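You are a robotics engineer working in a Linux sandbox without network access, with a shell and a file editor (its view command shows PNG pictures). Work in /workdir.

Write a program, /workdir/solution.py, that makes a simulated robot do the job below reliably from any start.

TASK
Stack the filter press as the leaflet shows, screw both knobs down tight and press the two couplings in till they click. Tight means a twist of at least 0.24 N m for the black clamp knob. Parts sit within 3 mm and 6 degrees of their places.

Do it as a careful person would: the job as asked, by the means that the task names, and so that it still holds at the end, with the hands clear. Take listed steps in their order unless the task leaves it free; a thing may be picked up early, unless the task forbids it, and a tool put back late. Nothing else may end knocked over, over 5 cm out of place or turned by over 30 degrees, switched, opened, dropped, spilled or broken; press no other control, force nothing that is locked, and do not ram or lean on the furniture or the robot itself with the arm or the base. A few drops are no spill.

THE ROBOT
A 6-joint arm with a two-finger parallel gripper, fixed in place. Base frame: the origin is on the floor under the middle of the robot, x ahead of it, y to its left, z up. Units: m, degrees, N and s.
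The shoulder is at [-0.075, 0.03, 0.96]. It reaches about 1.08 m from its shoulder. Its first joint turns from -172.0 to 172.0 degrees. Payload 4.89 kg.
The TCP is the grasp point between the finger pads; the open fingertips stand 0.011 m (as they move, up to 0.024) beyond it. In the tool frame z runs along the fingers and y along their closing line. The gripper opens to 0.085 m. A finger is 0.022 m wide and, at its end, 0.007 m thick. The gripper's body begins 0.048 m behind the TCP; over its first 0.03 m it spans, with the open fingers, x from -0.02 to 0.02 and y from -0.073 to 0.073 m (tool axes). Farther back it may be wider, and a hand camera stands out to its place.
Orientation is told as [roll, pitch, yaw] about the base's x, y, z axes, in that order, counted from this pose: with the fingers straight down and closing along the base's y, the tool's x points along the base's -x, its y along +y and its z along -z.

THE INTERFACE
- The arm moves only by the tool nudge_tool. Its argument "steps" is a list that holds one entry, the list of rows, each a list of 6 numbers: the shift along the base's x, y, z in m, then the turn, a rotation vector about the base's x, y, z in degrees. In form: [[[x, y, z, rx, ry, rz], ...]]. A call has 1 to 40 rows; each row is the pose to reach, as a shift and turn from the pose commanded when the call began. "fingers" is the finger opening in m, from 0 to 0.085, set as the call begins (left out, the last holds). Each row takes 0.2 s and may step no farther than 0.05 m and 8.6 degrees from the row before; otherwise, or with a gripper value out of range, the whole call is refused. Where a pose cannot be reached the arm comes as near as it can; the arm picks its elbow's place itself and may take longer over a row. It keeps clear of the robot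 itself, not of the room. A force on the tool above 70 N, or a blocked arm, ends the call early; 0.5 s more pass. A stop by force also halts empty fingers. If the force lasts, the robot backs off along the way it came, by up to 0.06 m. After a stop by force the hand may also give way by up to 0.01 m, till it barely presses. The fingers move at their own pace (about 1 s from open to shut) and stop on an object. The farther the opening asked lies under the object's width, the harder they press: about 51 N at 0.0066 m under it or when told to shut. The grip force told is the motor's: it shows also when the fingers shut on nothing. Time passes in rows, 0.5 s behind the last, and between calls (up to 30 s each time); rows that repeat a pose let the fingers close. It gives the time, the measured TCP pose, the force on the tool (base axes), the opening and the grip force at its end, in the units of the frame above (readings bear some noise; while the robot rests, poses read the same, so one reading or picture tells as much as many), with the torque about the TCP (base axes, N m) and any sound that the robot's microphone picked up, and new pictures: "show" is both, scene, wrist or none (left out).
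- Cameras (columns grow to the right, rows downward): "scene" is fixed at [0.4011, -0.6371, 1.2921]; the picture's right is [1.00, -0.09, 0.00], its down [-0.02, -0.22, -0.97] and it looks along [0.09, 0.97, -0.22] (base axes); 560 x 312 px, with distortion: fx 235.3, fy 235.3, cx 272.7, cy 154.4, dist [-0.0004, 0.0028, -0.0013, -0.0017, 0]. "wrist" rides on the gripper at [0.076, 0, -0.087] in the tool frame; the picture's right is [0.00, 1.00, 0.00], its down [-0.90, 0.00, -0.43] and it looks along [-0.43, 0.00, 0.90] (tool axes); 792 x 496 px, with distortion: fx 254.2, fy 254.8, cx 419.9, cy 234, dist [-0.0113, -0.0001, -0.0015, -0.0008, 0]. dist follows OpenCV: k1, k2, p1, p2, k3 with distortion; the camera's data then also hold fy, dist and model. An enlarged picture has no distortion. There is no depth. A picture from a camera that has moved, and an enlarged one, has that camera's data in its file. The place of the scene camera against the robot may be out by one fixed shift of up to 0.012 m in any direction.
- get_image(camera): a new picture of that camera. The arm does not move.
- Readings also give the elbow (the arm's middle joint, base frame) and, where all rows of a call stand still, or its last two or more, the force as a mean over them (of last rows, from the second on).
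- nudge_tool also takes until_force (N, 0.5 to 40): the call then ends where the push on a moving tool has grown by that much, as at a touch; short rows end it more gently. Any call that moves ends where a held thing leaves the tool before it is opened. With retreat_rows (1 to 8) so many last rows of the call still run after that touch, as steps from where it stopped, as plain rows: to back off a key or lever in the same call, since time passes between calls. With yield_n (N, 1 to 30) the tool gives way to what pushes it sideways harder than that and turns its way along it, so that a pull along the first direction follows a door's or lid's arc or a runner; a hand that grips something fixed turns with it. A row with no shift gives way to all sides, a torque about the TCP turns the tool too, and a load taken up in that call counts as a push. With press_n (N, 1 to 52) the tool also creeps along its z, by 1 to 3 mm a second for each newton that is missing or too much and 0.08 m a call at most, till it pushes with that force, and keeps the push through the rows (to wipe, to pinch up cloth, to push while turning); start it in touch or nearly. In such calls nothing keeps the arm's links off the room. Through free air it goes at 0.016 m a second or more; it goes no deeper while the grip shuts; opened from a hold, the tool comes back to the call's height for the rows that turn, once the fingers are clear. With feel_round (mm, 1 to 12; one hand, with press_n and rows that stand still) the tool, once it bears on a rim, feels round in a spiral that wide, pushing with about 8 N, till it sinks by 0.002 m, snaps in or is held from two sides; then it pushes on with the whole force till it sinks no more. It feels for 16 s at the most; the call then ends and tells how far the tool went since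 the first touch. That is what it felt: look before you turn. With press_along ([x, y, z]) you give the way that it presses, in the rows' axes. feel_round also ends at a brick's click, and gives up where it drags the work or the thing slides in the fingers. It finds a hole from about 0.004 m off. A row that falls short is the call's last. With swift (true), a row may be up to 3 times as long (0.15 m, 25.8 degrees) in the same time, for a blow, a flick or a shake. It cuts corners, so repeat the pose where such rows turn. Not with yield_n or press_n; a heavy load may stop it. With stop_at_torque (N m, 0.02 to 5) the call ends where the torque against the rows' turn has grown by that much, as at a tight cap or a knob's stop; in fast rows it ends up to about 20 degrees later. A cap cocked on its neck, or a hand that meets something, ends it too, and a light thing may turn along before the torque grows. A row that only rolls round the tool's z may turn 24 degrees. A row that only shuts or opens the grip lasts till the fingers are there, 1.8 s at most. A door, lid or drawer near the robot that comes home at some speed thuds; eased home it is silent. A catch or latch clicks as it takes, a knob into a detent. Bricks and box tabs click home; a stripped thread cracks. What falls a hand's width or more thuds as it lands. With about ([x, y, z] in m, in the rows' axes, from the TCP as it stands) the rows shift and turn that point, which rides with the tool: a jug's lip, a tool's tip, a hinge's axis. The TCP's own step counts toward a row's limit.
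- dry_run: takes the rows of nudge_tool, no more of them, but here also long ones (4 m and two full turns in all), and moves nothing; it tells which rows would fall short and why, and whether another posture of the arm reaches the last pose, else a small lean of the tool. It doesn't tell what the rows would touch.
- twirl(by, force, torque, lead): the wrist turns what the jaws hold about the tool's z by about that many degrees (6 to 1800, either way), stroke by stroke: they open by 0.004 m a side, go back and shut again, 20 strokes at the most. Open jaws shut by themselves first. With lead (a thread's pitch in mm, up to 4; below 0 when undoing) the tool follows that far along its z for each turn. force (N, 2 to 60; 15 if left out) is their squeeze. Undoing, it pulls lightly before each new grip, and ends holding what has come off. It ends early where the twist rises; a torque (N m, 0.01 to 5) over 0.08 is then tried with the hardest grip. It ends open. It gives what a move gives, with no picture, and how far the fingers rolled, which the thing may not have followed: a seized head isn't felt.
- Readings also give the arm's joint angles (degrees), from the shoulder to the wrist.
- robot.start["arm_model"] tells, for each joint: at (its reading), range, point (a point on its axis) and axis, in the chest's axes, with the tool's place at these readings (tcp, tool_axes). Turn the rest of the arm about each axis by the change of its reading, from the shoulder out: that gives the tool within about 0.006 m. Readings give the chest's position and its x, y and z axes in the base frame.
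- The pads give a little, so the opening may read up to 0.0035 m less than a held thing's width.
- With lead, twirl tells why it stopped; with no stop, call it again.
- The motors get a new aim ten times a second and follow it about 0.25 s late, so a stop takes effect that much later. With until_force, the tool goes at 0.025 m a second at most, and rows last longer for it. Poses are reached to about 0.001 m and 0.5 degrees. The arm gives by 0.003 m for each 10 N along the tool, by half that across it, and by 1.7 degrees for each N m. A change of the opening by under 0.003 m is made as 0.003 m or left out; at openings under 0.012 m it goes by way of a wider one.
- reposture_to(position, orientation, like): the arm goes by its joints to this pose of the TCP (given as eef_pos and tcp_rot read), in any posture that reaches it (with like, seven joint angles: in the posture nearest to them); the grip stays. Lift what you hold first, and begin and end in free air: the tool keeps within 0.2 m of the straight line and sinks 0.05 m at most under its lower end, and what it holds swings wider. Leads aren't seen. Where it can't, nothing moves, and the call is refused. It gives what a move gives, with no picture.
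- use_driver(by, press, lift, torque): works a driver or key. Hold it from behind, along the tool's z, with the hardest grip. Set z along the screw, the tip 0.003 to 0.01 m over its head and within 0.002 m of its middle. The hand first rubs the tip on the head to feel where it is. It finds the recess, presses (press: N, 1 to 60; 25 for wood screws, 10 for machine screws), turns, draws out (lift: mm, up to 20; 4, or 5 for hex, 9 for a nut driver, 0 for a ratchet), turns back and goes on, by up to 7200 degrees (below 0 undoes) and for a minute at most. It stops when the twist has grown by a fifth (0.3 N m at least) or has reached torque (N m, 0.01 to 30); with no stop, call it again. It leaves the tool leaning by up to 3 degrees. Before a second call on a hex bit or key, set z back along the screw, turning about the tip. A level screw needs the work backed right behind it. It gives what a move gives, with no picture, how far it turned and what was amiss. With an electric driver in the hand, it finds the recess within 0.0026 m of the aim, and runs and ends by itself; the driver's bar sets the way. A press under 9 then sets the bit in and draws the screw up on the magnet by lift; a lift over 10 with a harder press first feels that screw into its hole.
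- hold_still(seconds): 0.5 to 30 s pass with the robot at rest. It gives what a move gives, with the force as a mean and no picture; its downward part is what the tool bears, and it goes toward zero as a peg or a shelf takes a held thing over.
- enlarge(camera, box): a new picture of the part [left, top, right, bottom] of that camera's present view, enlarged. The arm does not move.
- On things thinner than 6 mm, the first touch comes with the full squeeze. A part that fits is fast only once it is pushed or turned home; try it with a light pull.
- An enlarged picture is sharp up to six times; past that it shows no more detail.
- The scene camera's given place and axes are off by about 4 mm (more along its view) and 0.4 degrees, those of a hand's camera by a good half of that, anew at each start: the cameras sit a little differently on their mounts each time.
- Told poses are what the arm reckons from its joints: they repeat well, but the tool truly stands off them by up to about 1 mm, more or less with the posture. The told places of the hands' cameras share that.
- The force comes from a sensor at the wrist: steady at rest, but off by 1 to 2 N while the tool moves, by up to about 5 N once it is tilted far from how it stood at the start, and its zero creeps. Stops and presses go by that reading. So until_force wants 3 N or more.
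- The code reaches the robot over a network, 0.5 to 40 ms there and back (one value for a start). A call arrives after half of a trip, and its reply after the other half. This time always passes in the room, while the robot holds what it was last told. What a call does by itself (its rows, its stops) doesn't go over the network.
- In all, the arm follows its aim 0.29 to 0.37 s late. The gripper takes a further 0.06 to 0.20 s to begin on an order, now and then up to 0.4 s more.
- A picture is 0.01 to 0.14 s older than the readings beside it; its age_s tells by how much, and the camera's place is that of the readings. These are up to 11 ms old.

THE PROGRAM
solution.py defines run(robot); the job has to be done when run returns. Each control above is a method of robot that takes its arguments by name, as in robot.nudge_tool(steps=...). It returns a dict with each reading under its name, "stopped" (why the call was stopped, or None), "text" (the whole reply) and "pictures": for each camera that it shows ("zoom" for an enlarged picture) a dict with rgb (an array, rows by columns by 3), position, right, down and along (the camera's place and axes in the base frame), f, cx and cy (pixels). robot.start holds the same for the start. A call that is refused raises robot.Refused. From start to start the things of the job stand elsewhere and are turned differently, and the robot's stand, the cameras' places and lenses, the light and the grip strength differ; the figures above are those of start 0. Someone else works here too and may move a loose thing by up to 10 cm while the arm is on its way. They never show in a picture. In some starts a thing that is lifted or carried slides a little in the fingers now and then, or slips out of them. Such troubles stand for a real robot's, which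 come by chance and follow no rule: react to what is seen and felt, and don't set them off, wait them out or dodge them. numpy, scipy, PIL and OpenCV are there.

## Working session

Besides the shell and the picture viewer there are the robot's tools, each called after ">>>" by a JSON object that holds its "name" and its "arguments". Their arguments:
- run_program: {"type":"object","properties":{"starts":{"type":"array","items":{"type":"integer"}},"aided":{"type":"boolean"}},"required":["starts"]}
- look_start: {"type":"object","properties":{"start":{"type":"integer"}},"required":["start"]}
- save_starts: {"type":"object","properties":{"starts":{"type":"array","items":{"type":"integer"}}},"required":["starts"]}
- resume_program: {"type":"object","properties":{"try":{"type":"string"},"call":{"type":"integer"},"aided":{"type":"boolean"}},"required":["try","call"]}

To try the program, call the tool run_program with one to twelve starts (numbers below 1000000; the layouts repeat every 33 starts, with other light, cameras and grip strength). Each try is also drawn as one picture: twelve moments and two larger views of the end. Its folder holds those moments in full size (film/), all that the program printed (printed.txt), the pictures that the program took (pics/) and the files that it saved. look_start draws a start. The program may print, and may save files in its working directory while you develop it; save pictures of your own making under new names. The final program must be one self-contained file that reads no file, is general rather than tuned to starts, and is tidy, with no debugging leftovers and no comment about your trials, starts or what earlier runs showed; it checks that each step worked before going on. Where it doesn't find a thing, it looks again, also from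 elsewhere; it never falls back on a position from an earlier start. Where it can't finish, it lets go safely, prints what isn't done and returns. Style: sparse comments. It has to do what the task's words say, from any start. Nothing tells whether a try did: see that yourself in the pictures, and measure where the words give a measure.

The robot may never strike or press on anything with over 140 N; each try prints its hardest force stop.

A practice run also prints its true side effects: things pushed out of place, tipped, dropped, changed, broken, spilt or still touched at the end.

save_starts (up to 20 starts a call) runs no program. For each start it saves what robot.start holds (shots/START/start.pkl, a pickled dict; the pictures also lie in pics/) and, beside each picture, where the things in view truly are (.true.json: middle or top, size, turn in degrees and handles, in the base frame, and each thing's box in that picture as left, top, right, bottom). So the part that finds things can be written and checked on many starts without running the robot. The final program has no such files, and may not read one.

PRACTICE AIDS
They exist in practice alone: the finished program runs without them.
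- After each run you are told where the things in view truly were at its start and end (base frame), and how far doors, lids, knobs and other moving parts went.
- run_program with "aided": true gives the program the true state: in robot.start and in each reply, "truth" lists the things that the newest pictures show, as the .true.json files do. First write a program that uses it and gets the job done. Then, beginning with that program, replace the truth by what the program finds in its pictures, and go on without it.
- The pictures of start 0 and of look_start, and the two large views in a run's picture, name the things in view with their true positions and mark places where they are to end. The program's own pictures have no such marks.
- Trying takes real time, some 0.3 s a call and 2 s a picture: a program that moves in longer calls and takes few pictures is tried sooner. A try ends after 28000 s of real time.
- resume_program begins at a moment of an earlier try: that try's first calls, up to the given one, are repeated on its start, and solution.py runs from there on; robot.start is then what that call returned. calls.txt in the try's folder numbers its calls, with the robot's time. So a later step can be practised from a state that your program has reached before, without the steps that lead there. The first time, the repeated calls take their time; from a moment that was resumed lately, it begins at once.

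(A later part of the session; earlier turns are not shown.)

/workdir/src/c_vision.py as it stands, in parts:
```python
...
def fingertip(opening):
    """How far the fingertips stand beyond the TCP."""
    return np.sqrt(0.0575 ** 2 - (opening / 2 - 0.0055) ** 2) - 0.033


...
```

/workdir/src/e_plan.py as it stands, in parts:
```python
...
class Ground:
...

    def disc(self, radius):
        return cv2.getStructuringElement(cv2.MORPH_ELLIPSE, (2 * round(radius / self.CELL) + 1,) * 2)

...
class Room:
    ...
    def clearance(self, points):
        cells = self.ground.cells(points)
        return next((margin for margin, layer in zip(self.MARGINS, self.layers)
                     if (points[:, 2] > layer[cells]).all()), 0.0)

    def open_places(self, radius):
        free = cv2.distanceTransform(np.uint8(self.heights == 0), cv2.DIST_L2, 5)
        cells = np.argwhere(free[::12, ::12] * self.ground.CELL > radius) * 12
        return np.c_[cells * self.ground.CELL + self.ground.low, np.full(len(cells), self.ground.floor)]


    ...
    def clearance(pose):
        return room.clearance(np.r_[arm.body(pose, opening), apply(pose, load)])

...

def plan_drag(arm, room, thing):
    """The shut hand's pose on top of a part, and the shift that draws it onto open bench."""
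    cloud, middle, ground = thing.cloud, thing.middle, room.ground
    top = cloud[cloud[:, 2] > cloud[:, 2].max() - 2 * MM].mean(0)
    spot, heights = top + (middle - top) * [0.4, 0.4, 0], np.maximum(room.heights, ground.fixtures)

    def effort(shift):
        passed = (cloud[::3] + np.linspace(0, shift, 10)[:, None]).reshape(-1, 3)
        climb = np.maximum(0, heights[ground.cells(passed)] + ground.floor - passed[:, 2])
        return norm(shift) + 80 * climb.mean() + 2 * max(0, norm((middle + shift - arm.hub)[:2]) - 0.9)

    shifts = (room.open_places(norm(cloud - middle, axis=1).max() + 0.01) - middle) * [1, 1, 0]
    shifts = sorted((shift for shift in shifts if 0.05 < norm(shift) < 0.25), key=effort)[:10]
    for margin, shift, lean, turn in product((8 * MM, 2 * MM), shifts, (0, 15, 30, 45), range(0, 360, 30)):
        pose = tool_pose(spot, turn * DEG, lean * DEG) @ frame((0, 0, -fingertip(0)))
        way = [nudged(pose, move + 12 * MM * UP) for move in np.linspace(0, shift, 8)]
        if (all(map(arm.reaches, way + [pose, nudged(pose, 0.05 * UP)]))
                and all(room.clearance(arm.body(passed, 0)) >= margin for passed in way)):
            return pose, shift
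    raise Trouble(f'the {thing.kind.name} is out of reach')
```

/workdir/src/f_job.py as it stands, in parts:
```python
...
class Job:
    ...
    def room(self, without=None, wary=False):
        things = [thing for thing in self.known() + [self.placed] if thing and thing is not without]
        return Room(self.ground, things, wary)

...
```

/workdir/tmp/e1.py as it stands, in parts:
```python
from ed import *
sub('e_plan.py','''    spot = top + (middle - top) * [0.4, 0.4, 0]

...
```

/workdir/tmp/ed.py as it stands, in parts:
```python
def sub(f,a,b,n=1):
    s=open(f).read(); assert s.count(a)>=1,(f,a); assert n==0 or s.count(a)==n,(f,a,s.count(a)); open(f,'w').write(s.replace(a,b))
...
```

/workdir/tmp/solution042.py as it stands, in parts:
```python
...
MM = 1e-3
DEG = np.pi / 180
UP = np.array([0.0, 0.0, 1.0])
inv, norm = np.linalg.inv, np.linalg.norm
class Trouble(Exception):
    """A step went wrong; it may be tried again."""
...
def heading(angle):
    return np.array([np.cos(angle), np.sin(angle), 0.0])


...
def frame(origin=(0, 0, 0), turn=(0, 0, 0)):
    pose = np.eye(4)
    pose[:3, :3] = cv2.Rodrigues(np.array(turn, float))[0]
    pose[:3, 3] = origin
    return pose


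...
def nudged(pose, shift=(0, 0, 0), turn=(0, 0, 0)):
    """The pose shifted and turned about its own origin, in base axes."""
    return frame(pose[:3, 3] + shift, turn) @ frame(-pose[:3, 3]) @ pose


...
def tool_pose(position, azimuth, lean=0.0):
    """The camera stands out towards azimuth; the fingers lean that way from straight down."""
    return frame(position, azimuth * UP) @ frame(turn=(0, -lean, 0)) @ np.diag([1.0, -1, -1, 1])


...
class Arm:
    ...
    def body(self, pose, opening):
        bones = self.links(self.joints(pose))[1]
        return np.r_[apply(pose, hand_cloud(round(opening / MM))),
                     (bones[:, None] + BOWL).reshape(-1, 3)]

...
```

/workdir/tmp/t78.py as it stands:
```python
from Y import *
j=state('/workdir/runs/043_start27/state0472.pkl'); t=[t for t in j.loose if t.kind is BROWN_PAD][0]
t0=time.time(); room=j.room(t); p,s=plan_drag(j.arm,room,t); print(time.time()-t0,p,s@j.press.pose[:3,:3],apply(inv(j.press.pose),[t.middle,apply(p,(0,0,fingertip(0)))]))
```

View /workdir/tmp/m.png

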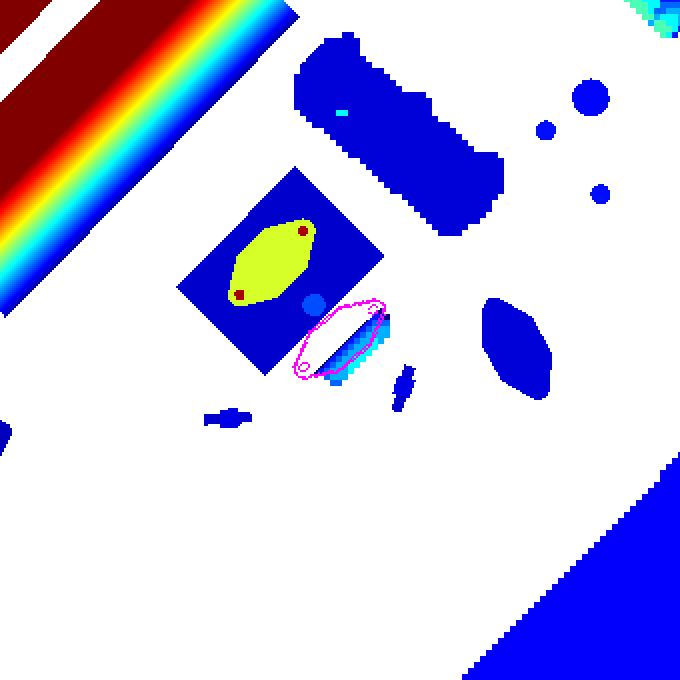

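```bash
cd /workdir/src && export OMP_NUM_THREADS=1 && python3 - <<'E'
s=open('e_plan.py').read()
i=s.index('def plan_drag')
s=s[:i]+'''def plan_drag(arm, room, thing):
    """The shut hand's pose on top of a part, and the shift that draws it onto open bench."""
    cloud, middle, ground = thing.cloud, thing.middle, room.ground
    top = cloud[cloud[:, 2] > cloud[:, 2].max() - 2 * MM].mean(0)
    spot, free = top + (middle - top) * [0.4, 0.4, 0], ground.distances(room.heights + ground.fixtures)

    def effort(shift):
        passed = (cloud[::3] + np.linspace(0, shift, 10)[:, None]).reshape(-1, 3)
        sure, rough = (np.maximum(0, heights[ground.cells(passed)] + ground.floor - passed[:, 2]).mean()
                       for heights in (room.heights, ground.fixtures))
        crowded = max(0, 0.025 - free[ground.cells(cloud + shift)].min())
        remote = max(0, norm((middle + shift - arm.hub)[:2]) - 0.9)
        return norm(shift) + 600 * sure + 50 * rough + 8 * crowded + 2 * remote

    shifts = [far * heading(way * DEG) for far in (0.05, 0.08, 0.12, 0.16) for way in range(0, 360, 10)]
    shifts = sorted(shifts, key=effort)[:10]
    for margin, shift, lean, turn in product((8 * MM, 2 * MM), shifts, (0, 15, 30, 45), range(0, 360, 30)):
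        pose = tool_pose(spot, turn * DEG, lean * DEG) @ frame((0, 0, -fingertip(0)))
        way = [nudged(pose, move + 12 * MM * UP) for move in np.linspace(0, shift, 8)]
        if (all(map(arm.reaches, way + [pose, nudged(pose, 0.05 * UP)]))
                and all(room.clearance(arm.body(passed, 0)) >= margin for passed in way)):
            return pose, shift
    raise Trouble(f'the {thing.kind.name} is out of reach')


'''
s=s.replace('''    def disc(self, radius):''','''    def distances(self, heights):
        return cv2.distanceTransform(np.uint8(heights == 0), cv2.DIST_L2, 5) * self.CELL

    def disc(self, radius):''')
s=s.replace('''        free = cv2.distanceTransform(np.uint8(self.heights == 0), cv2.DIST_L2, 5)
        cells = np.argwhere(free[::12, ::12] * self.ground.CELL > radius) * 12
''','''        cells = np.argwhere(self.ground.distances(self.heights)[::12, ::12] > radius) * 12
''')
open('e_plan.py','w').write(s)
E
cd .. ; ./build.sh; cd tmp; python3 t78.py; cd ..; ./rb.sh 043_start27 472 stock
```

```text
0.06732034683227539 [[ 1.      0.      0.      0.5393]
 [ 0.     -1.      0.      0.4603]
 [ 0.      0.     -1.      0.7979]
 [ 0.      0.      0.      1.    ]] [-0.1307  0.0922  0.    ] [[-0.102   0.0062  0.0173]
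 [-0.1157  0.0041  0.0336]]
```

>>> {"name": "resume_program", "arguments": {"try": "043_start27", "call": 472, "aided": true}}

```text
start 27: the program ran to its end; ended at 2380 s after 705 calls; force stops 2, the hardest at 76 N; side effects: none; picture: runs/044_start27/film.png
truly, at the start (base frame, m): blue drain plate middle [0.387, 0.41, 0.745], turned -138.0 degrees; white filter pad middle [0.746, 0.412, 0.756], turned -40.0 degrees; yellow spacer frame middle [0.26, 0.592, 0.745], turned -68.0 degrees; blue drain plate middle [0.524, 0.903, 0.745], turned 127.0 degrees; black filter pad middle [0.804, 0.481, 0.756], turned -40.0 degrees; yellow spacer frame middle [0.416, 0.695, 0.745], turned 134.0 degrees; blue drain plate middle [0.539, 0.684, 0.745], turned -42.0 degrees; brown filter pad middle [0.688, 0.343, 0.756], turned -40.0 degrees; yellow spacer frame middle [0.432, 0.85, 0.745], turned -60.0 degrees; steel head plate middle [0.538, 0.295, 0.747], turned 29.0 degrees; white sleeve middle [0.757, 0.265, 0.751], turned 174.0 degrees; white sleeve middle [0.693, 0.21, 0.751], turned 28.0 degrees; black clamp knob middle [0.951, 0.51, 0.75], turned -30.0 degrees; black clamp knob middle [0.789, 0.22, 0.75], turned 149.0 degrees; red inlet coupling middle [0.469, 0.584, 0.748], turned -176.0 degrees; green outlet coupling middle [0.498, 0.408, 0.748], turned -106.0 degrees
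truly, at the end (base frame, m): blue drain plate middle [0.624, 0.539, 0.781], turned 135.0 degrees; white filter pad middle [0.624, 0.54, 0.788], turned -45.0 degrees; yellow spacer frame middle [0.625, 0.54, 0.795], turned 135.0 degrees; blue drain plate middle [0.624, 0.54, 0.829], turned -45.0 degrees; yellow spacer frame middle [0.624, 0.539, 0.819], turned -45.0 degrees; blue drain plate middle [0.625, 0.54, 0.805], turned 135.0 degrees; yellow spacer frame middle [0.624, 0.539, 0.843], turned 135.0 degrees; steel head plate middle [0.624, 0.54, 0.855], turned -45.0 degrees; white sleeve middle [0.656, 0.508, 0.873], turned -112.0 degrees; white sleeve middle [0.593, 0.572, 0.872], turned 68.0 degrees; black clamp knob middle [0.656, 0.508, 0.894], turned -12.0 degrees; black clamp knob middle [0.593, 0.571, 0.894], turned 108.0 degrees; red inlet coupling middle [0.624, 0.54, 0.873], turned -149.0 degrees; green outlet coupling middle [0.582, 0.497, 0.783], turned 151.0 degrees; filter press base middle [0.616, 0.531, 0.817], turned -45.0 degrees; leaflet middle [0.788, 0.727, 0.873], turned -44.0 degrees
Trouble: the brown pad could not be taken where it lay
Trouble: the brown pad could not be taken where it lay
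Trouble: the brown pad could not be taken where it lay
Trouble: the brown pad could not be taken where it lay
Trouble: the brown pad could not be taken where it lay
Trouble: the brown pad could not be taken where it lay
Trouble: no green coupling is in sight
Trouble: stopped in row 25: the held thing left the tool; the commanded pose is now the measured one
```

```bash
cd /workdir && grep -v "^ *UNKNOWN" runs/044_start27/log.txt | cut -c1-190 | head -150; ls runs/044_start27/pics | wc -l
```

```text
--- #472 take_stock 7 brown pad
#487 t753 s7 survey cpu 16 leaflets [1.0] loose 8/9 yel0.94 hea0.90 sle0.90 sle0.89 kno0.82 kno0.82 gre0.72 red0.70
#491   measure press q0.83 d=[ 0.19 -0.29  0.  ] r=[ 0.    0.   -0.01] 
#493 t775 s7 sight NONE seat err [75.6  68.43 79.02]
#502 t791 s7 inspect brown pad q0.71 tilt 32 at [547.32 471.29 758.48] err [-0.68  0.29  1.48] true tilt 149 -> brown pad q0.95 tilt 31 at [547.65 471.39 757.32] err [-0.35  0.39  0.32] true
#502 STRAYS missing ['brown pad'] cpu 7 found 1
   DRAG brown pad askew 31 at [547.65 471.39 757.32] spot [ -8.22 -11.29  16.42] shift [-157.57  -27.78    0.  ] lean 0 cpu 0.0
#506   measure brown pad q0.78 d=[-0.37 -0.07 -2.53] r=[ 4.28 -1.57 -0.35] err [-0.75  0.19 -2.14]
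      #508 nudge_tool stop=stopped in row 5: the force on the tool changed by as much as was aske [] p=[0.539, 0.4591, 0.7974] F=[-1.4, -0.7, 0.6] open=0.0 
#508 t812 s7 lower short 26.9 F=[-1.4 -0.7  0.6] d=[-0.02 -0.8  26.88] r=[ 0.2 -0.  -0. ]
      drag p=[525.1 457.3 794.1] F=[-1.3 -1.4  0.3]
      drag p=[510.5 454.7 785.7] F=[-0.8 -1.1  0.9]
      drag p=[497.5 452.1 781.9] F=[ 1.9 -2.6  4.6]
      drag p=[481.9 449.4 774.9] F=[-1.3 -0.6 -0.6]
      drag p=[467.4 447.4 764.1] F=[-0.9 -1.2 -0.1]
      drag p=[454.8 444.7 764. ] F=[ 1.1 -1.2  3.9]
      drag p=[440.6 442.6 764. ] F=[ 1.6 -2.3  3.9]
      drag p=[425.6 440.  764.2] F=[0.8 0.  4.6]
      drag p=[411.7 437.5 764. ] F=[ 1.6 -1.8  4.6]
      drag p=[396.7 434.9 763.8] F=[ 1.6 -0.2  5.1]
      drag p=[382.5 431.9 763.8] F=[ 0.5 -0.7  3.6]
TROUBLE the brown pad could not be taken where it lay
--- #520 take_stock 7 brown pad
#536 t866 s7 survey cpu 15 leaflets [1.0] loose 8/9 yel0.96 hea0.94 sle0.89 sle0.85 kno0.81 kno0.80 gre0.75 red0.66
#540   measure press q0.81 d=[-0.29 -0.14  0.  ] r=[0.   0.   0.05] 
#542 t886 s7 sight NONE seat err [75.67 68.73 79.02]
#551 t901 s7 inspect brown pad q0.69 tilt 31 at [547.77 471.75 756.8 ] err [-0.23  0.75 -0.2 ] true tilt 150 -> brown pad q0.98 tilt 30 at [547.77 471.53 756.88] err [-0.23  0.53 -0.12] true
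#551 STRAYS missing ['brown pad'] cpu 6 found 1
   DRAG brown pad askew 30 at [547.77 471.53 756.88] spot [ -8.65 -10.93  15.86] shift [-157.57  -27.78    0.  ] lean 0 cpu 0.0
#555   measure brown pad q0.93 d=[ 0.18  0.32 -0.77] r=[ 0.97  0.17 -0.06] err [-0.04  0.82 -0.88]
      #557 nudge_tool stop=stopped in row 6: the force on the tool changed by as much as was aske [] p=[0.5387, 0.4607, 0.796] F=[-1.4, -0.7, 0.7] open=0.0 
#557 t920 s7 lower short 24.8 F=[-1.4 -0.7  0.7] d=[-0.62 -0.19 24.78] r=[ 0.1  0.4 -0.1]
      drag p=[524.7 458.1 791.5] F=[-0.7 -1.2 -0.4]
      drag p=[511.1 455.5 785.8] F=[ 0.3 -1.4  4.4]
      drag p=[496.3 453.4 781.9] F=[-1.3 -0.4  2.4]
      drag p=[481.9 450.7 776.7] F=[-0.8 -1.4 -0.4]
      drag p=[467.5 448.3 765.9] F=[-0.9 -0.8 -0.1]
      drag p=[455.1 446.  763.9] F=[1.8 0.1 3.6]
      drag p=[440.  443.8 764. ] F=[ 1.3 -0.5  3.2]
      drag p=[425.5 441.3 764.1] F=[ 0.6 -0.9  4. ]
      drag p=[412.2 438.7 764. ] F=[ 1.5 -0.4  4.1]
      drag p=[397.  436.2 764. ] F=[1.5 0.  3.9]
      drag p=[383.  433.6 764.1] F=[ 2.1 -0.5  5.2]
TROUBLE the brown pad could not be taken where it lay
--- #569 take_stock 7 brown pad
#586 t975 s7 survey cpu 18 leaflets [0.99] loose 8/9 yel0.94 hea0.91 sle0.89 sle0.79 kno0.82 kno0.82 gre0.70 red0.74
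#590   measure press q0.85 d=[ 0.17 -0.09  0.  ] r=[0.   0.   0.02] 
#592 t999 s7 sight NONE seat err [75.58 65.78 81.02]
#601 t1015 s7 inspect brown pad q0.67 tilt 31 at [547.51 473.39 755.65] err [-0.49 -0.61  0.65] true tilt 151 -> brown pad q0.90 tilt 29 at [547.63 473.9  755.36] err [-0.37 -0.1   0.36] tru
#601 STRAYS missing ['brown pad'] cpu 7 found 1
   DRAG brown pad askew 29 at [547.63 473.9  755.36] spot [ -9.09 -10.53  14.9 ] shift [-160.    0.    0.] lean 0 cpu 0.0
#605   measure brown pad q0.92 d=[-0.34 -0.37 -0.9 ] r=[-0.15  2.2  -0.23] err [-0.64 -0.47 -0.57]
      #607 nudge_tool stop=stopped in row 5: the force on the tool changed by as much as was aske [] p=[0.5382, 0.4631, 0.7944] F=[-1.5, -0.1, 1.1] open=0.0 
#607 t1036 s7 lower short 25.8 F=[-1.5 -0.1  1.1] d=[-0.07  0.1  25.83] r=[-0.1  0.2  0. ]
      drag p=[524.  462.6 794. ] F=[-0.6 -0.9  4.4]
      drag p=[509.2 462.7 792. ] F=[-1.9 -0.7  2.5]
      drag p=[494.8 462.6 783.8] F=[-0.8 -0.9  0.1]
      drag p=[481.  462.7 782. ] F=[ 0.4 -1.2  2.7]
      drag p=[465.9 463.2 774.3] F=[-1.2 -0.7 -0.3]
      drag p=[451.9 462.7 764.1] F=[-1.1 -0.8  0.9]
      drag p=[438.  463.  764.1] F=[1.3 0.1 5.3]
      drag p=[422.5 463.  763.9] F=[ 1.  -0.3  2.2]
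      drag p=[408.2 463.2 764. ] F=[ 1.4 -1.4  3.8]
      drag p=[393.9 462.6 764. ] F=[ 0.5 -0.3  5.2]
      drag p=[379.5 462.6 763.9] F=[ 1.2 -0.3  2.8]
TROUBLE the brown pad could not be taken where it lay
--- #619 take_stock 7 brown pad
#636 t1090 s7 survey cpu 15 leaflets [0.99] loose 8/9 yel0.91 hea0.91 sle0.88 sle0.88 kno0.83 kno0.77 gre0.70 red0.74
#640   measure press q0.86 d=[-0.34 -0.13  0.  ] r=[0.   0.   0.02] 
#642 t1110 s7 sight NONE seat err [75.48 65.78 81.02]
#651 t1125 s7 inspect brown pad q0.69 tilt 30 at [547.11 473.7  755.41] err [-0.89 -0.3   0.41] true tilt 152 -> brown pad q0.93 tilt 28 at [547.14 473.68 755.15] err [-0.86 -0.32  0.15] tru
#651 STRAYS missing ['brown pad'] cpu 7 found 1
   DRAG brown pad askew 28 at [547.14 473.68 755.15] spot [-10.14  -9.54  14.83] shift [-157.57  -27.78    0.  ] lean 0 cpu 0.0
#655   measure brown pad q0.91 d=[ 0.07  0.06 -0.7 ] r=[ 0.08  1.55 -0.07] err [-0.74 -0.26 -0.56]
      #657 nudge_tool stop=stopped in row 5: the force on the tool changed by as much as was aske [] p=[0.537, 0.4646, 0.794] F=[-1.0, -0.5, 0.5] open=0.0 
#657 t1146 s7 lower short 25.5 F=[-1.  -0.5  0.5] d=[-0.12  0.4  25.5 ] r=[-0.1  0.1  0.1]
      drag p=[523.  461.9 791.7] F=[-0.1 -1.4  2. ]
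      drag p=[509.  459.4 786.1] F=[-1.7 -0.3  2.5]
      drag p=[495.  456.8 783.5] F=[-1.2 -0.1 -0.5]
      drag p=[480.4 454.7 779.9] F=[-1.1  0.2 -0.4]
      drag p=[466.3 451.8 768.7] F=[-1.5  0.  -0.1]
      drag p=[452.8 449.9 764. ] F=[1.1 0.3 3.6]
      drag p=[438.1 447.4 764. ] F=[1.3 0.  4.1]
      drag p=[423.9 444.7 763.9] F=[1.1 0.  4.5]
      drag p=[409.6 442.4 764. ] F=[0.9 0.6 4.1]
      drag p=[395.  439.6 764.1] F=[ 0.3 -0.4  3. ]
      drag p=[381.1 437.1 764.1] F=[ 1.4 -1.8  6. ]
TROUBLE the brown pad could not be taken where it lay
--- #669 take_stock 7 brown pad
#685 t1199 s7 survey cpu 16 leaflets [1.0] loose 8/9 yel0.97 hea0.94 sle0.88 sle0.85 kno0.78 kno0.74 gre0.74 red0.68
#689   measure press q0.86 d=[-0.53 -0.03  0.  ] r=[0.   0.   0.03] 
#691 t1221 s7 sight NONE seat err [76.71 65.74 81.02]
#700 t1237 s7 inspect brown pad q0.68 tilt 25 at [546.19 474.02 754.68] err [-0.81  0.02 -0.32] true tilt 153 -> brown pad q0.95 tilt 28 at [546.6  474.14 754.85] err [-0.4   0.14 -0.15] tru
#700 STRAYS missing ['brown pad'] cpu 7 found 1
   DRAG brown pad askew 28 at [546.6  474.14 754.85] spot [-10.19  -9.66  14.51] shift [-160.    0.    0.] lean 0 cpu 0.0
#704   measure brown pad q0.91 d=[-0.32  0.11 -0.89] r=[ 0.15  0.87 -0.22] err [-0.69  0.25 -1.04]
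      #706 nudge_tool stop=stopped in row 5: the force on the tool changed by as much as was aske [] p=[0.5359, 0.4643, 0.7927] F=[-1.9, -0.2, 1.0] open=0.0 
#706 t1258 s7 lower short 25.0 F=[-1.9 -0.2  1. ] d=[-0.22 -0.29 25.  ] r=[ 0.3 -0.1 -0.3]
      drag p=[522.  464.  792.3] F=[0.4 0.1 2.4]
      drag p=[507.3 464.3 787.9] F=[-1.4 -0.6 -0.6]
      drag p=[493.7 464.7 785.8] F=[-0.3 -0.7  2.9]
      drag p=[479.7 464.1 781.9] F=[ 0.6 -0.8  5.8]
      drag p=[464.  464.6 776.3] F=[-1.4 -0.7 -0.3]
      drag p=[449.3 464.6 765. ] F=[-1.2 -0.3 -0.3]
      drag p=[435.6 464.5 764. ] F=[ 1.2 -0.6  3.9]
      drag p=[421.5 464.4 764.1] F=[ 1.1 -0.4  4.6]
      drag p=[407.1 464.8 764.2] F=[ 1.5 -1.2  4.2]
      drag p=[392.4 464.6 763.8] F=[ 0.5 -0.5  3.4]
      drag p=[377.9 465.  764. ] F=[ 2.  -0.9  3.8]
TROUBLE the brown pad could not be taken where it lay
--- #718 take_stock 7 brown pad
#735 t1313 s7 survey cpu 14 leaflets [1.0] loose 9/9 bro0.88 yel0.94 hea0.91 sle0.87 sle0.84 kno0.82 kno0.79 gre0.71 red0.75
--- #735 fit_next 7 brown pad
   DRAG brown pad askew 0 at [535.99 441.09 760.44] spot [0. 0. 2.] shift [-120.    0.    0.] lean 0 cpu 0.0
#740   measure brown pad q0.94 d=[ 0.39  0.01 -0.69] r=[0.   0.   0.15] err [-0.62  0.1  -0.25]
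      #742 nudge_tool stop=stopped in row 5: the force on the tool changed by as much as was aske [] p=[0.5374, 0.4412, 0.7858] F=[-1.2, -0.1, -0.5] open=0.0 
#742 t1346 s7 lower short 24.8 F=[-1.2 -0.1 -0.5] d=[ 1.02  0.1  24.82] r=[ 0.2  0.2 -0.2]
      drag p=[524.6 440.6 785.6] F=[ 1.  -0.1  4. ]
      drag p=[510.8 440.6 785.9] F=[ 0.9 -1.2  3.1]
      drag p=[497.8 440.9 785.7] F=[ 0.9 -0.7  4.7]
      drag p=[484.5 440.5 785.7] F=[ 1.  -0.6  3.7]
      drag p=[470.5 441.  785.2] F=[ 0.6 -0.7  2.4]
      drag p=[456.7 441.  785.2] F=[-0.4 -0.7  2.7]
      drag p=[443.3 440.9 779.5] F=[-1.7 -1.4  3.6]
      drag p=[430.5 440.5 773.7] F=[-1.4 -1.4  3. ]
      drag p=[416.8 440.8 768.3] F=[-1.  -1.   3.1]
TROUBLE the brown pad could not be taken where it lay
--- #752 take_stock 7 brown pad
#769 t1396 s7 survey cpu 14 leaflets [0.99] loose 8/9 bro0.70 yel0.93 hea0.90 sle0.92 sle0.89 kno0.83 kno0.78 red0.67
#769 STRAYS missing ['green coupling'] cpu 18 found 0
--- #769 fit_next 7 brown pad
#773   measure brown pad q0.58 d=[-0.23  1.11 -1.29] r=[0.   0.   0.28] err [-0.85  2.49 -8.27]
      #776 nudge_tool stop=stopped in row 9: the force on the tool changed by as much as was aske [] p=[0.4552, 0.4465, 0.758] F=[-1.2, -1.2, 0.5] open=0.064 
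#776 t1438 s7 lower short 8.4 F=[-1.2 -1.2  0.5] d=[0.05 0.01 8.35] r=[-0.1   0.02 -0.39]
#781 t1443 s7 measure_held brown pad q0.57 d=[-0.67  0.94  1.23] r=[0.07 0.42 0.05] err [-0.42  2.37 -9.8 ]
#781 t1443 s7 pick_up brown pad direct=True opening=0.0557 F=16.3 lean=0 askew=0
#785 t1452 s7 measure_held brown pad q0.56 d=[ 1.27 -0.27 -1.9 ] r=[ 0.15  1.52 -0.59] err [ 0.04 -0.32 -8.11]
      #788 nudge_tool stop=stopped in row 7: the force on the tool changed by as much as was aske [] p=[0.6243, 0.5395, 0.8954] F=[-0.5, -0.9, -0.1] open=0.0557 
#788 t1457 s7 lower short 38.5 F=[-0.5 -0.9 -0.1] d=[ 0.91  0.16 38.47] r=[-0.21 -0.16 -0.07]
#789 t1460 s7 lower short 0.0 F=[ 3.  -1.2  2.7] d=[ 0.2  -0.2   1.77] r=[ 0.21  0.07 -0.1 ]
#789 t1460 s7 insert 
#795   measure press q0.90 d=[0.26 0.03 0.  ] r=[ 0.    0.   -0.02] 
#797 t1467 s7 sight q1.00 off [ 0.1  -0.21 -0.65] err [-0.97  0.65  0.37] seat err [-1.07  0.86  1.02]
--- #797 fit_next 8 yellow frame
#802   measure yellow frame q1.00 d=[ 0.52  0.26 -0.31] r=[ 0.  -0.   0.2] err [-0.53 -0.19 -0.29]
#802 grasp cost 12.8 w56 h1.5 lean -7
#805 t1481 s8 lower short 0.0 F=[-1.4 -0.5 -0.6] d=[-0.09 -0.63  0.31] r=[ 0.14 -0.03  0.34]
#809 t1485 s8 measure_held yellow frame q0.98 d=[-0.2   0.5  -0.14] r=[-0.13 -0.1  -0.11] err [-0.82  0.31 -0.13]
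#809 t1485 s8 pick_up yellow frame direct=False opening=0.056 F=25.5 lean=8 askew=0
#812 t1488 s8 measure_held yellow frame q0.98 d=[-0.02  0.01 -0.01] r=[ 0.04  0.02 -0.05] err [-0.73 -0.22 -0.14]
462
```

View /workdir/runs/044_start27/film.png

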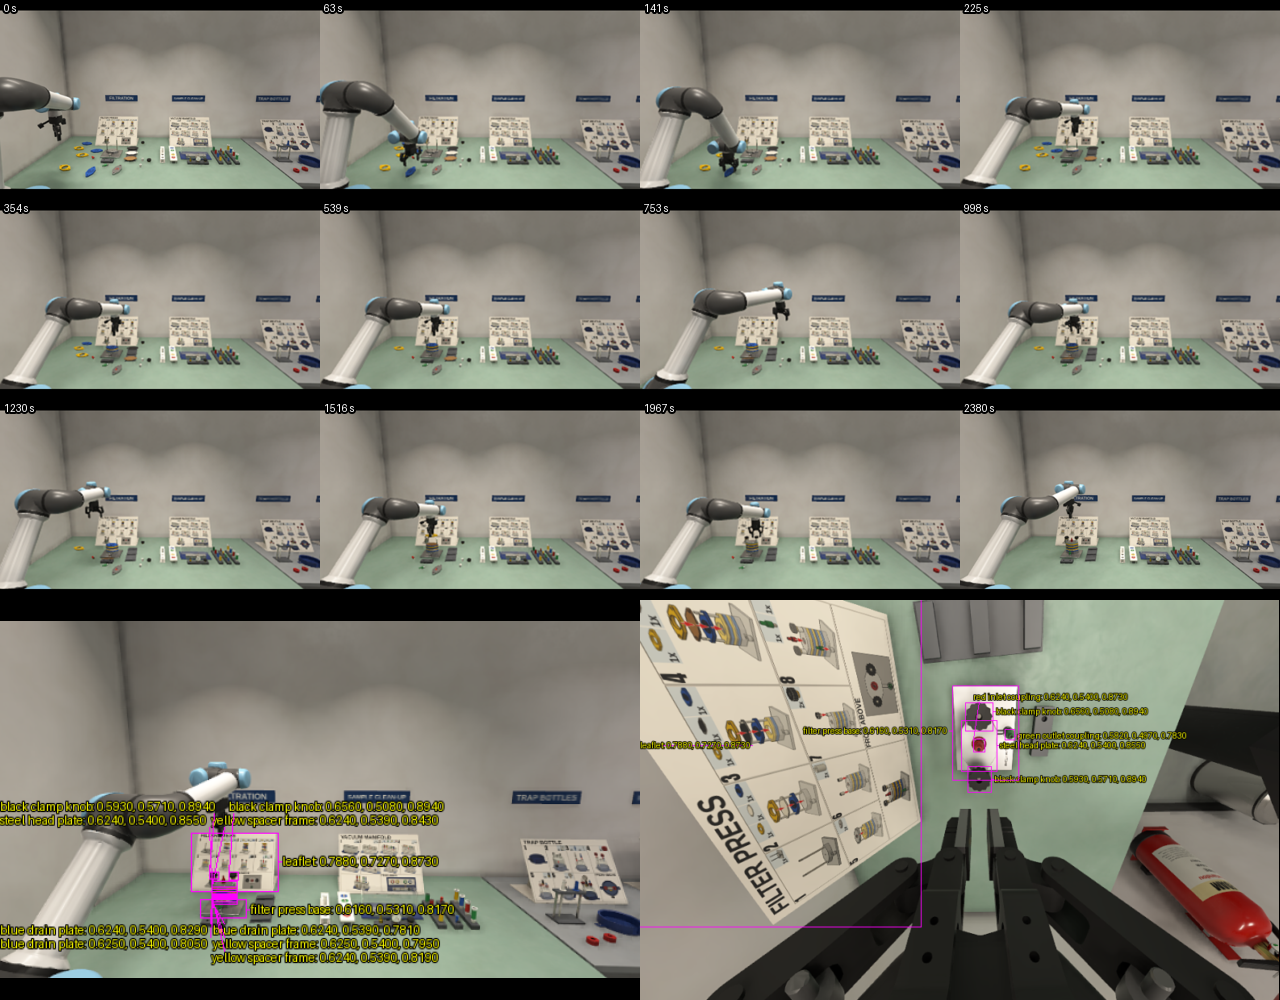

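```bash
cd /workdir/src && export OMP_NUM_THREADS=1 && cat > ../tmp/e1.py <<'E'
from ed import *
sub('e_plan.py','''        return norm(shift) + 600 * sure + 50 * rough + 8 * crowded + 2 * remote
''','''        uphill = abs(shift @ thing.pose[:3, 2]) * (thing.kind.form == 'plate')
        return norm(shift) + 300 * sure + 50 * rough + 8 * crowded + 2 * remote + 10 * uphill
''')
E
PYTHONPATH=../tmp python3 ../tmp/e1.py; cd .. ; ./build.sh; cd tmp; python3 t78.py; cd ..; ./rb.sh 043_start27 472 stock
```

```text
0.1073613166809082 [[ 1.      0.      0.      0.5393]
 [ 0.     -1.      0.      0.4603]
 [ 0.      0.     -1.      0.7979]
 [ 0.      0.      0.      1.    ]] [-0.0072 -0.0797  0.    ] [[-0.102   0.0062  0.0173]
 [-0.1157  0.0041  0.0336]]
```

>>> {"name": "resume_program", "arguments": {"try": "043_start27", "call": 472, "aided": true}}

```text
start 27: the program ran to its end; ended at 1633 s after 414 calls; force stops 1, the hardest at 70 N; side effects: none; picture: runs/045_start27/film.png
truly, at the start (base frame, m): blue drain plate middle [0.387, 0.41, 0.745], turned -138.0 degrees; white filter pad middle [0.746, 0.412, 0.756], turned -40.0 degrees; yellow spacer frame middle [0.26, 0.592, 0.745], turned -68.0 degrees; blue drain plate middle [0.524, 0.903, 0.745], turned 127.0 degrees; black filter pad middle [0.804, 0.481, 0.756], turned -40.0 degrees; yellow spacer frame middle [0.416, 0.695, 0.745], turned 134.0 degrees; blue drain plate middle [0.539, 0.684, 0.745], turned -42.0 degrees; brown filter pad middle [0.688, 0.343, 0.756], turned -40.0 degrees; yellow spacer frame middle [0.432, 0.85, 0.745], turned -60.0 degrees; steel head plate middle [0.538, 0.295, 0.747], turned 29.0 degrees; white sleeve middle [0.757, 0.265, 0.751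], turned 174.0 degrees; white sleeve middle [0.693, 0.21, 0.751], turned 28.0 degrees; black clamp knob middle [0.951, 0.51, 0.75], turned -30.0 degrees; black clamp knob middle [0.789, 0.22, 0.75], turned 149.0 degrees; red inlet coupling middle [0.469, 0.584, 0.748], turned -176.0 degrees; green outlet coupling middle [0.498, 0.408, 0.748], turned -106.0 degrees
truly, at the end (base frame, m): blue drain plate middle [0.624, 0.539, 0.781], turned 135.0 degrees; white filter pad middle [0.624, 0.54, 0.788], turned -45.0 degrees; yellow spacer frame middle [0.625, 0.54, 0.795], turned 135.0 degrees; blue drain plate middle [0.624, 0.54, 0.828], turned -45.0 degrees; black filter pad middle [0.624, 0.539, 0.812], turned -45.0 degrees; yellow spacer frame middle [0.625, 0.539, 0.818], turned -45.0 degrees; blue drain plate middle [0.625, 0.54, 0.805], turned 135.0 degrees; brown filter pad middle [0.465, 0.475, 0.752], turned -93.0 degrees; yellow spacer frame middle [0.432, 0.85, 0.745], turned -60.0 degrees; steel head plate middle [0.538, 0.295, 0.747], turned 29.0 degrees; white sleeve middle [0.757, 0.265, 0.751], turned 174.0 degrees; white sleeve middle [0.693, 0.21, 0.751], turned 28.0 degrees; black clamp knob middle [0.951, 0.51, 0.75], turned -30.0 degrees; black clamp knob middle [0.789, 0.22, 0.75], turned 149.0 degrees; red inlet coupling middle [0.469, 0.584, 0.748], turned -176.0 degrees; green outlet coupling middle [0.498, 0.408, 0.748], turned -106.0 degrees
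Trouble: the brown pad could not be taken where it lay
Trouble: the brown pad could not be taken where it lay
Trouble: the brown pad could not be taken where it lay
Trouble: the brown pad could not be taken where it lay
Trouble: the brown pad could not be taken where it lay
Trouble: the brown pad could not be taken where it lay
Trouble: the fingers missed the brown pad
Trouble: stopped in row 7: the force on the tool passed its limit at 70 N (the readings are from after the stop); the commanded pose is now the measured one
Trouble: something is in the way of the brown pad
Trouble: something is in the way of the brown pad
```

```bash
cd /workdir && grep -v "^ *UNKNOWN" runs/045_start27/log.txt | grep -v "survey\|sight\|press q\|STRAYS\|take_stock" | cut -c1-170 | head -120; ls runs/045_start27/pics | tail -90 | grep png | tr '\n' ' '
```

```text
#502 t791 s7 inspect brown pad q0.70 tilt 32 at [547.38 471.16 758.16] err [-0.62  0.16  1.16] true tilt 149 -> brown pad q1.00 tilt 31 at [547.26 471.36 757.31] err [-0.
   DRAG brown pad askew 31 at [547.26 471.36 757.31] spot [ -7.8  -11.84  16.44] shift [-38.3   32.14   0.  ] lean 0 cpu 0.0
#506   measure brown pad q0.86 d=[ 0.57  0.19 -1.03] r=[ 1.1   0.16 -0.05] err [-0.16  0.51 -0.7 ]
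      #508 nudge_tool stop=stopped in row 6: the force on the tool changed by as much as was aske [] p=[0.54, 0.4598, 0.797] F=[-1.0, -1.1, 1.0] open=0.0 
#508 t812 s7 lower short 25.0 F=[-1.  -1.1  1. ] d=[-0.04  0.13 25.02] r=[ 0.   0.3 -0. ]
      drag p=[530.8 467.1 795.6] F=[-0.2 -2.9  3.8]
      drag p=[520.4 475.6 792.5] F=[-0.6 -0.9  1.9]
      drag p=[511.9 484.1 785.8] F=[-0.3 -1.7  2.5]
      drag p=[503.  491.7 786. ] F=[-0.1 -2.5  4.2]
TROUBLE the brown pad could not be taken where it lay
#544 t888 s7 inspect brown pad q0.69 tilt 32 at [539.61 481.28 756.84] err [-0.39  0.28 -0.16] true tilt 149 -> brown pad q0.96 tilt 31 at [539.33 481.29 756.75] err [-0.
   DRAG brown pad askew 31 at [539.33 481.29 756.75] spot [ -8.85 -10.31  16.03] shift [-38.3   32.14   0.  ] lean 0 cpu 0.0
#548   measure brown pad q0.95 d=[ 0.15  0.14 -1.  ] r=[ 1.18  0.08 -0.06] err [-0.52  0.4  -1.24]
      #550 nudge_tool stop=stopped in row 5: the force on the tool changed by as much as was aske [] p=[0.5306, 0.4707, 0.7962] F=[-1.3, -1.0, 1.2] open=0.0 
#550 t907 s7 lower short 25.2 F=[-1.3 -1.   1.2] d=[-0.03 -0.38 25.18] r=[-0.1  0.1  0.1]
      drag p=[521.6 478.8 795.8] F=[ 0.5 -2.9  3.7]
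      drag p=[511.2 487.2 794.2] F=[-0.6 -1.7  2.1]
      drag p=[501.6 495.2 791. ] F=[-0.6 -0.3  2. ]
      drag p=[492.3 503.4 786.1] F=[-1.1 -0.9  0. ]
TROUBLE the brown pad could not be taken where it lay
#587 t985 s7 inspect brown pad q0.68 tilt 32 at [538.43 480.62 757.82] err [-1.57 -0.38  0.82] true tilt 149 -> brown pad q0.95 tilt 31 at [538.71 480.71 757.12] err [-1.
   DRAG brown pad askew 31 at [538.71 480.71 757.12] spot [ -8.53 -10.91  16.07] shift [-38.3   32.14   0.  ] lean 0 cpu 0.0
#591   measure brown pad q0.97 d=[ 0.19  0.31 -1.03] r=[ 1.03  0.5  -0.03] err [-1.08 -0.01 -0.91]
      #593 nudge_tool stop=stopped in row 5: the force on the tool changed by as much as was aske [] p=[0.5303, 0.4697, 0.7965] F=[-1.4, -1.0, 0.6] open=0.0 
#593 t1005 s7 lower short 25.1 F=[-1.4 -1.   0.6] d=[-0.09 -0.38 25.1 ] r=[-0.3 -0.1 -0.1]
      drag p=[521.4 477.9 795.2] F=[-0.6 -2.3  4.2]
      drag p=[511.5 485.9 793.3] F=[-1.6 -1.   2.5]
      drag p=[501.2 493.9 787.6] F=[-1.1 -1.  -0.1]
      drag p=[491.7 501.9 783.3] F=[-0.6 -0.5  0. ]
TROUBLE the brown pad could not be taken where it lay
#630 t1081 s7 inspect brown pad q0.68 tilt 32 at [531.3  488.72 757.16] err [-0.7  -0.28  0.16] true tilt 149 -> brown pad q1.00 tilt 31 at [531.6  488.65 756.59] err [-0
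   DRAG brown pad askew 31 at [531.6  488.65 756.59] spot [ -9.11 -10.2   15.82] shift [-38.3   32.14   0.  ] lean 0 cpu 0.0
#634   measure brown pad q0.97 d=[-0.18  0.17 -0.86] r=[ 0.62 -0.07 -0.18] err [-0.58 -0.2  -1.26]
      #636 nudge_tool stop=stopped in row 5: the force on the tool changed by as much as was aske [] p=[0.5216, 0.4786, 0.7961] F=[-0.9, 0.3, 0.8] open=0.0 
#636 t1101 s7 lower short 25.3 F=[-0.9  0.3  0.8] d=[-0.71 -0.   25.3 ] r=[-0.3  0.  -0. ]
      drag p=[512.9 486.7 795.8] F=[-0.9 -1.8  4.2]
      drag p=[503.  494.6 794.8] F=[-0.9 -0.3  2.2]
      drag p=[493.  502.5 790.3] F=[-1.2 -0.4  2. ]
      drag p=[484.1 510.9 783.8] F=[-2.4 -0.6  3.1]
TROUBLE the brown pad could not be taken where it lay
#672 t1176 s7 inspect brown pad q0.72 tilt 31 at [526.77 489.88 758.43] err [-1.23 -0.12  0.43] true tilt 150 -> brown pad q0.98 tilt 31 at [526.76 489.89 757.93] err [-1
   DRAG brown pad askew 31 at [526.76 489.89 757.93] spot [ -5.94 -15.12  17.  ] shift [-122.57  102.85    0.  ] lean 0 cpu 0.0
#676   measure brown pad q0.99 d=[ 0.15  0.21 -0.99] r=[ 0.94 -0.3  -0.11] err [-1.1   0.07 -1.04]
      #678 nudge_tool stop=stopped in row 6: the force on the tool changed by as much as was aske [] p=[0.5212, 0.4747, 0.7983] F=[-1.3, -1.5, 0.0] open=0.0 
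#678 t1196 s7 lower short 25.1 F=[-1.3 -1.5  0. ] d=[ 0.25 -0.25 25.11] r=[ 0.2  0.1 -0.2]
      drag p=[510.6 484.1 795.7] F=[-0.8 -1.7  3.3]
      drag p=[498.8 493.7 792. ] F=[-1.1 -0.7 -0.2]
      drag p=[487.4 503.7 781.3] F=[-1.4 -1.4  2.4]
      drag p=[476.9 512.4 773.3] F=[-0.7 -0.3  0.1]
      drag p=[465.6 522.1 767.9] F=[-2.1 -1.2  4.6]
      drag p=[456.  530.7 764.1] F=[ 1.2 -3.9  5.6]
      drag p=[444.  540.3 764.1] F=[-0.3 -3.   3.8]
      drag p=[432.8 549.8 763.8] F=[ 0.  -2.   2.4]
      drag p=[422.2 558.7 763.9] F=[ 0.9 -2.1  4. ]
      drag p=[410.6 568.6 764.1] F=[-0.3 -2.5  3.2]
      drag p=[399.7 577.6 764. ] F=[ 0.  -3.   5.9]
TROUBLE the brown pad could not be taken where it lay
#722 t1286 s7 inspect brown pad q0.80 tilt 24 at [491.97 493.13 756.29] err [-1.03  0.13  0.29] true tilt 156 -> brown pad q0.96 tilt 24 at [491.9  493.07 755.91] err [-1
   DRAG brown pad askew 24 at [491.9  493.07 755.91] spot [  3.27 -21.68  15.46] shift [-61.28 -51.42   0.  ] lean 0 cpu 0.0
#726   measure brown pad q0.83 d=[ 0.13  0.23 -0.35] r=[ 0.77  0.15 -0.16] err [-0.96  0.28 -0.43]
      #728 nudge_tool stop=stopped in row 7: the force on the tool changed by as much as was aske [] p=[0.4955, 0.4717, 0.786] F=[-1.3, -0.3, 0.5] open=0.0 
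#728 t1302 s7 lower short 15.7 F=[-1.3 -0.3  0.5] d=[ 0.19  0.1  15.74] r=[ 0.   0.  -0.3]
      drag p=[485.8 463.5 785.8] F=[-1.   0.   4.9]
      drag p=[475.  454.3 781.7] F=[-1.2 -0.8  0.1]
      drag p=[465.6 446.  777.3] F=[-0.7  0.3  3.7]
      drag p=[455.  437.5 772.6] F=[-2.  -0.2  3.8]
      drag p=[445.1 428.8 765.6] F=[-0.9 -0.8 -0.6]
      drag p=[435.3 420.5 764.1] F=[0.4 1.5 3.7]
TROUBLE the brown pad could not be taken where it lay
#766 t1380 s7 inspect brown pad q0.88 tilt 22 at [468.77 474.71 753.92] err [-1.23 -0.29  0.92] true tilt 157 -> brown pad q0.92 tilt 23 at [468.75 474.89 753.04] err [-1
#770   measure brown pad q0.97 d=[ 0.3   0.42 -0.72] r=[0.51 0.83 0.07] err [-0.93  0.3  -0.66]
#770 grasp cost 26.6 w69 h0.0 lean -25
      #773 nudge_tool stop=stopped in row 8: the force on the tool changed by as much as was aske [] p=[0.4619, 0.4745, 0.7697] F=[0.3, -1.6, 1.3] open=0.0771 
#773 t1396 s7 lower short 11.6 F=[ 0.3 -1.6  1.3] d=[-4.28  0.05 11.56] r=[ 0.23  0.09 -0.16]
   opening 0.0659 F 0.1
TROUBLE the fingers missed the brown pad
#806 t1459 s7 inspect brown pad q0.89 tilt 22 at [468.77 474.97 753.28] err [-1.23 -0.03  0.28] true tilt 157 -> brown pad q1.00 tilt 23 at [468.89 474.7  753.16] err [-1
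   DRAG brown pad askew 23 at [468.89 474.7  753.16] spot [14.47 -1.72 12.69] shift [-43.3 -25.    0. ] lean 0 cpu 0.0
#810   measure brown pad q0.72 d=[ 0.55  0.34 -0.65] r=[ 0.68  0.72 -0.02] err [-0.54  0.02 -0.48]
      #812 nudge_tool stop=stopped in row 7: the force on the tool passed its limit at 70 N (the  [] p=[0.484, 0.474, 0.7861] F=[-1.7, -1.3, 1.4] open=0.0 
TROUBLE stopped in row 7: the force on the tool passed its limit at 70 N (the readings are from after the stop); the commanded pose is now the measured one
#838 t1531 s7 inspect brown pad q0.62 tilt 0 at [462.81 474.4  757.  ] err [-2.19 -0.6   5.  ] true tilt 159 -> brown pad q0.92 tilt 21 at [464.68 475.01 752.15] err [-0.
#842   measure brown pad q0.99 d=[ 0.38  0.17 -0.55] r=[ 1.07 -0.33  0.22] err [ 0.05  0.14 -0.4 ]
#842 grasp cost 23.9 w69 h0.0 lean 32
      #845 nudge_tool stop=stopped in row 7: the force on the tool changed by as much as was aske [] p=[0.4539, 0.4836, 0.7703] F=[-0.5, -2.5, 0.8] open=0.0771 
#845 t1548 s7 lower short 12.8 F=[-0.5 -2.5  0.8] d=[-4.35  1.04 12.78] r=[-0.21  0.09 -0.08]
   opening 0.0771 F 0.2
TROUBLE something is in the way of the brown pad
#875 t1608 s7 inspect brown pad q0.89 tilt 20 at [464.75 474.95 752.06] err [-0.25 -0.05  0.06] true tilt 159 -> brown pad q0.95 tilt 20 at [464.64 475.33 751.8 ] err [-0
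#879   measure brown pad q1.00 d=[ 0.33  0.04 -0.6 ] r=[ 0.78 -0.38  0.36] err [-0.03  0.34 -0.81]
#879 grasp cost 23.3 w69 h0.0 lean -28
      #882 nudge_tool stop=stopped in row 8: the force on the tool changed by as much as was aske [] p=[0.4543, 0.4688, 0.769] F=[-0.8, -3.4, 1.6] open=0.0771 
#882 t1624 s7 lower short 12.2 F=[-0.8 -3.4  1.6] d=[-3.85  0.04 12.18] r=[ 0.23  0.39 -0.06]
   opening 0.0771 F 0.4
TROUBLE something is in the way of the brown pad
end 886 1632.7 783.6825683116913
850_wrist.png 853_wrist.png 854_zoom.png 855_wrist.png 856_zoom.png 858_wrist.png 859_zoom.png 861_wrist.png 862_zoom.png 864_wrist.png 865_zoom.png 868_wrist.png 869_zoom.png 879_wrist.png 881_wrist.png 883_wrist.png 885_wrist.png 887_wrist.png 889_wrist.png 891_wrist.png 892_zoom.png 894_wrist.png 895_zoom.png 897_wrist.png 898_zoom.png 901_wrist.png 902_zoom.png 910_wrist.png 912_wrist.png 914_wrist.png 916_wrist.png 919_wrist.png 921_wrist.png 924_wrist.png 925_zoom.png 926_wrist.png 927_zoom.png 929_wrist.png 930_zoom.png 932_wrist.png 933_zoom.png 935_wrist.png 936_zoom.png 939_wrist.png 940_zoom.png 
```

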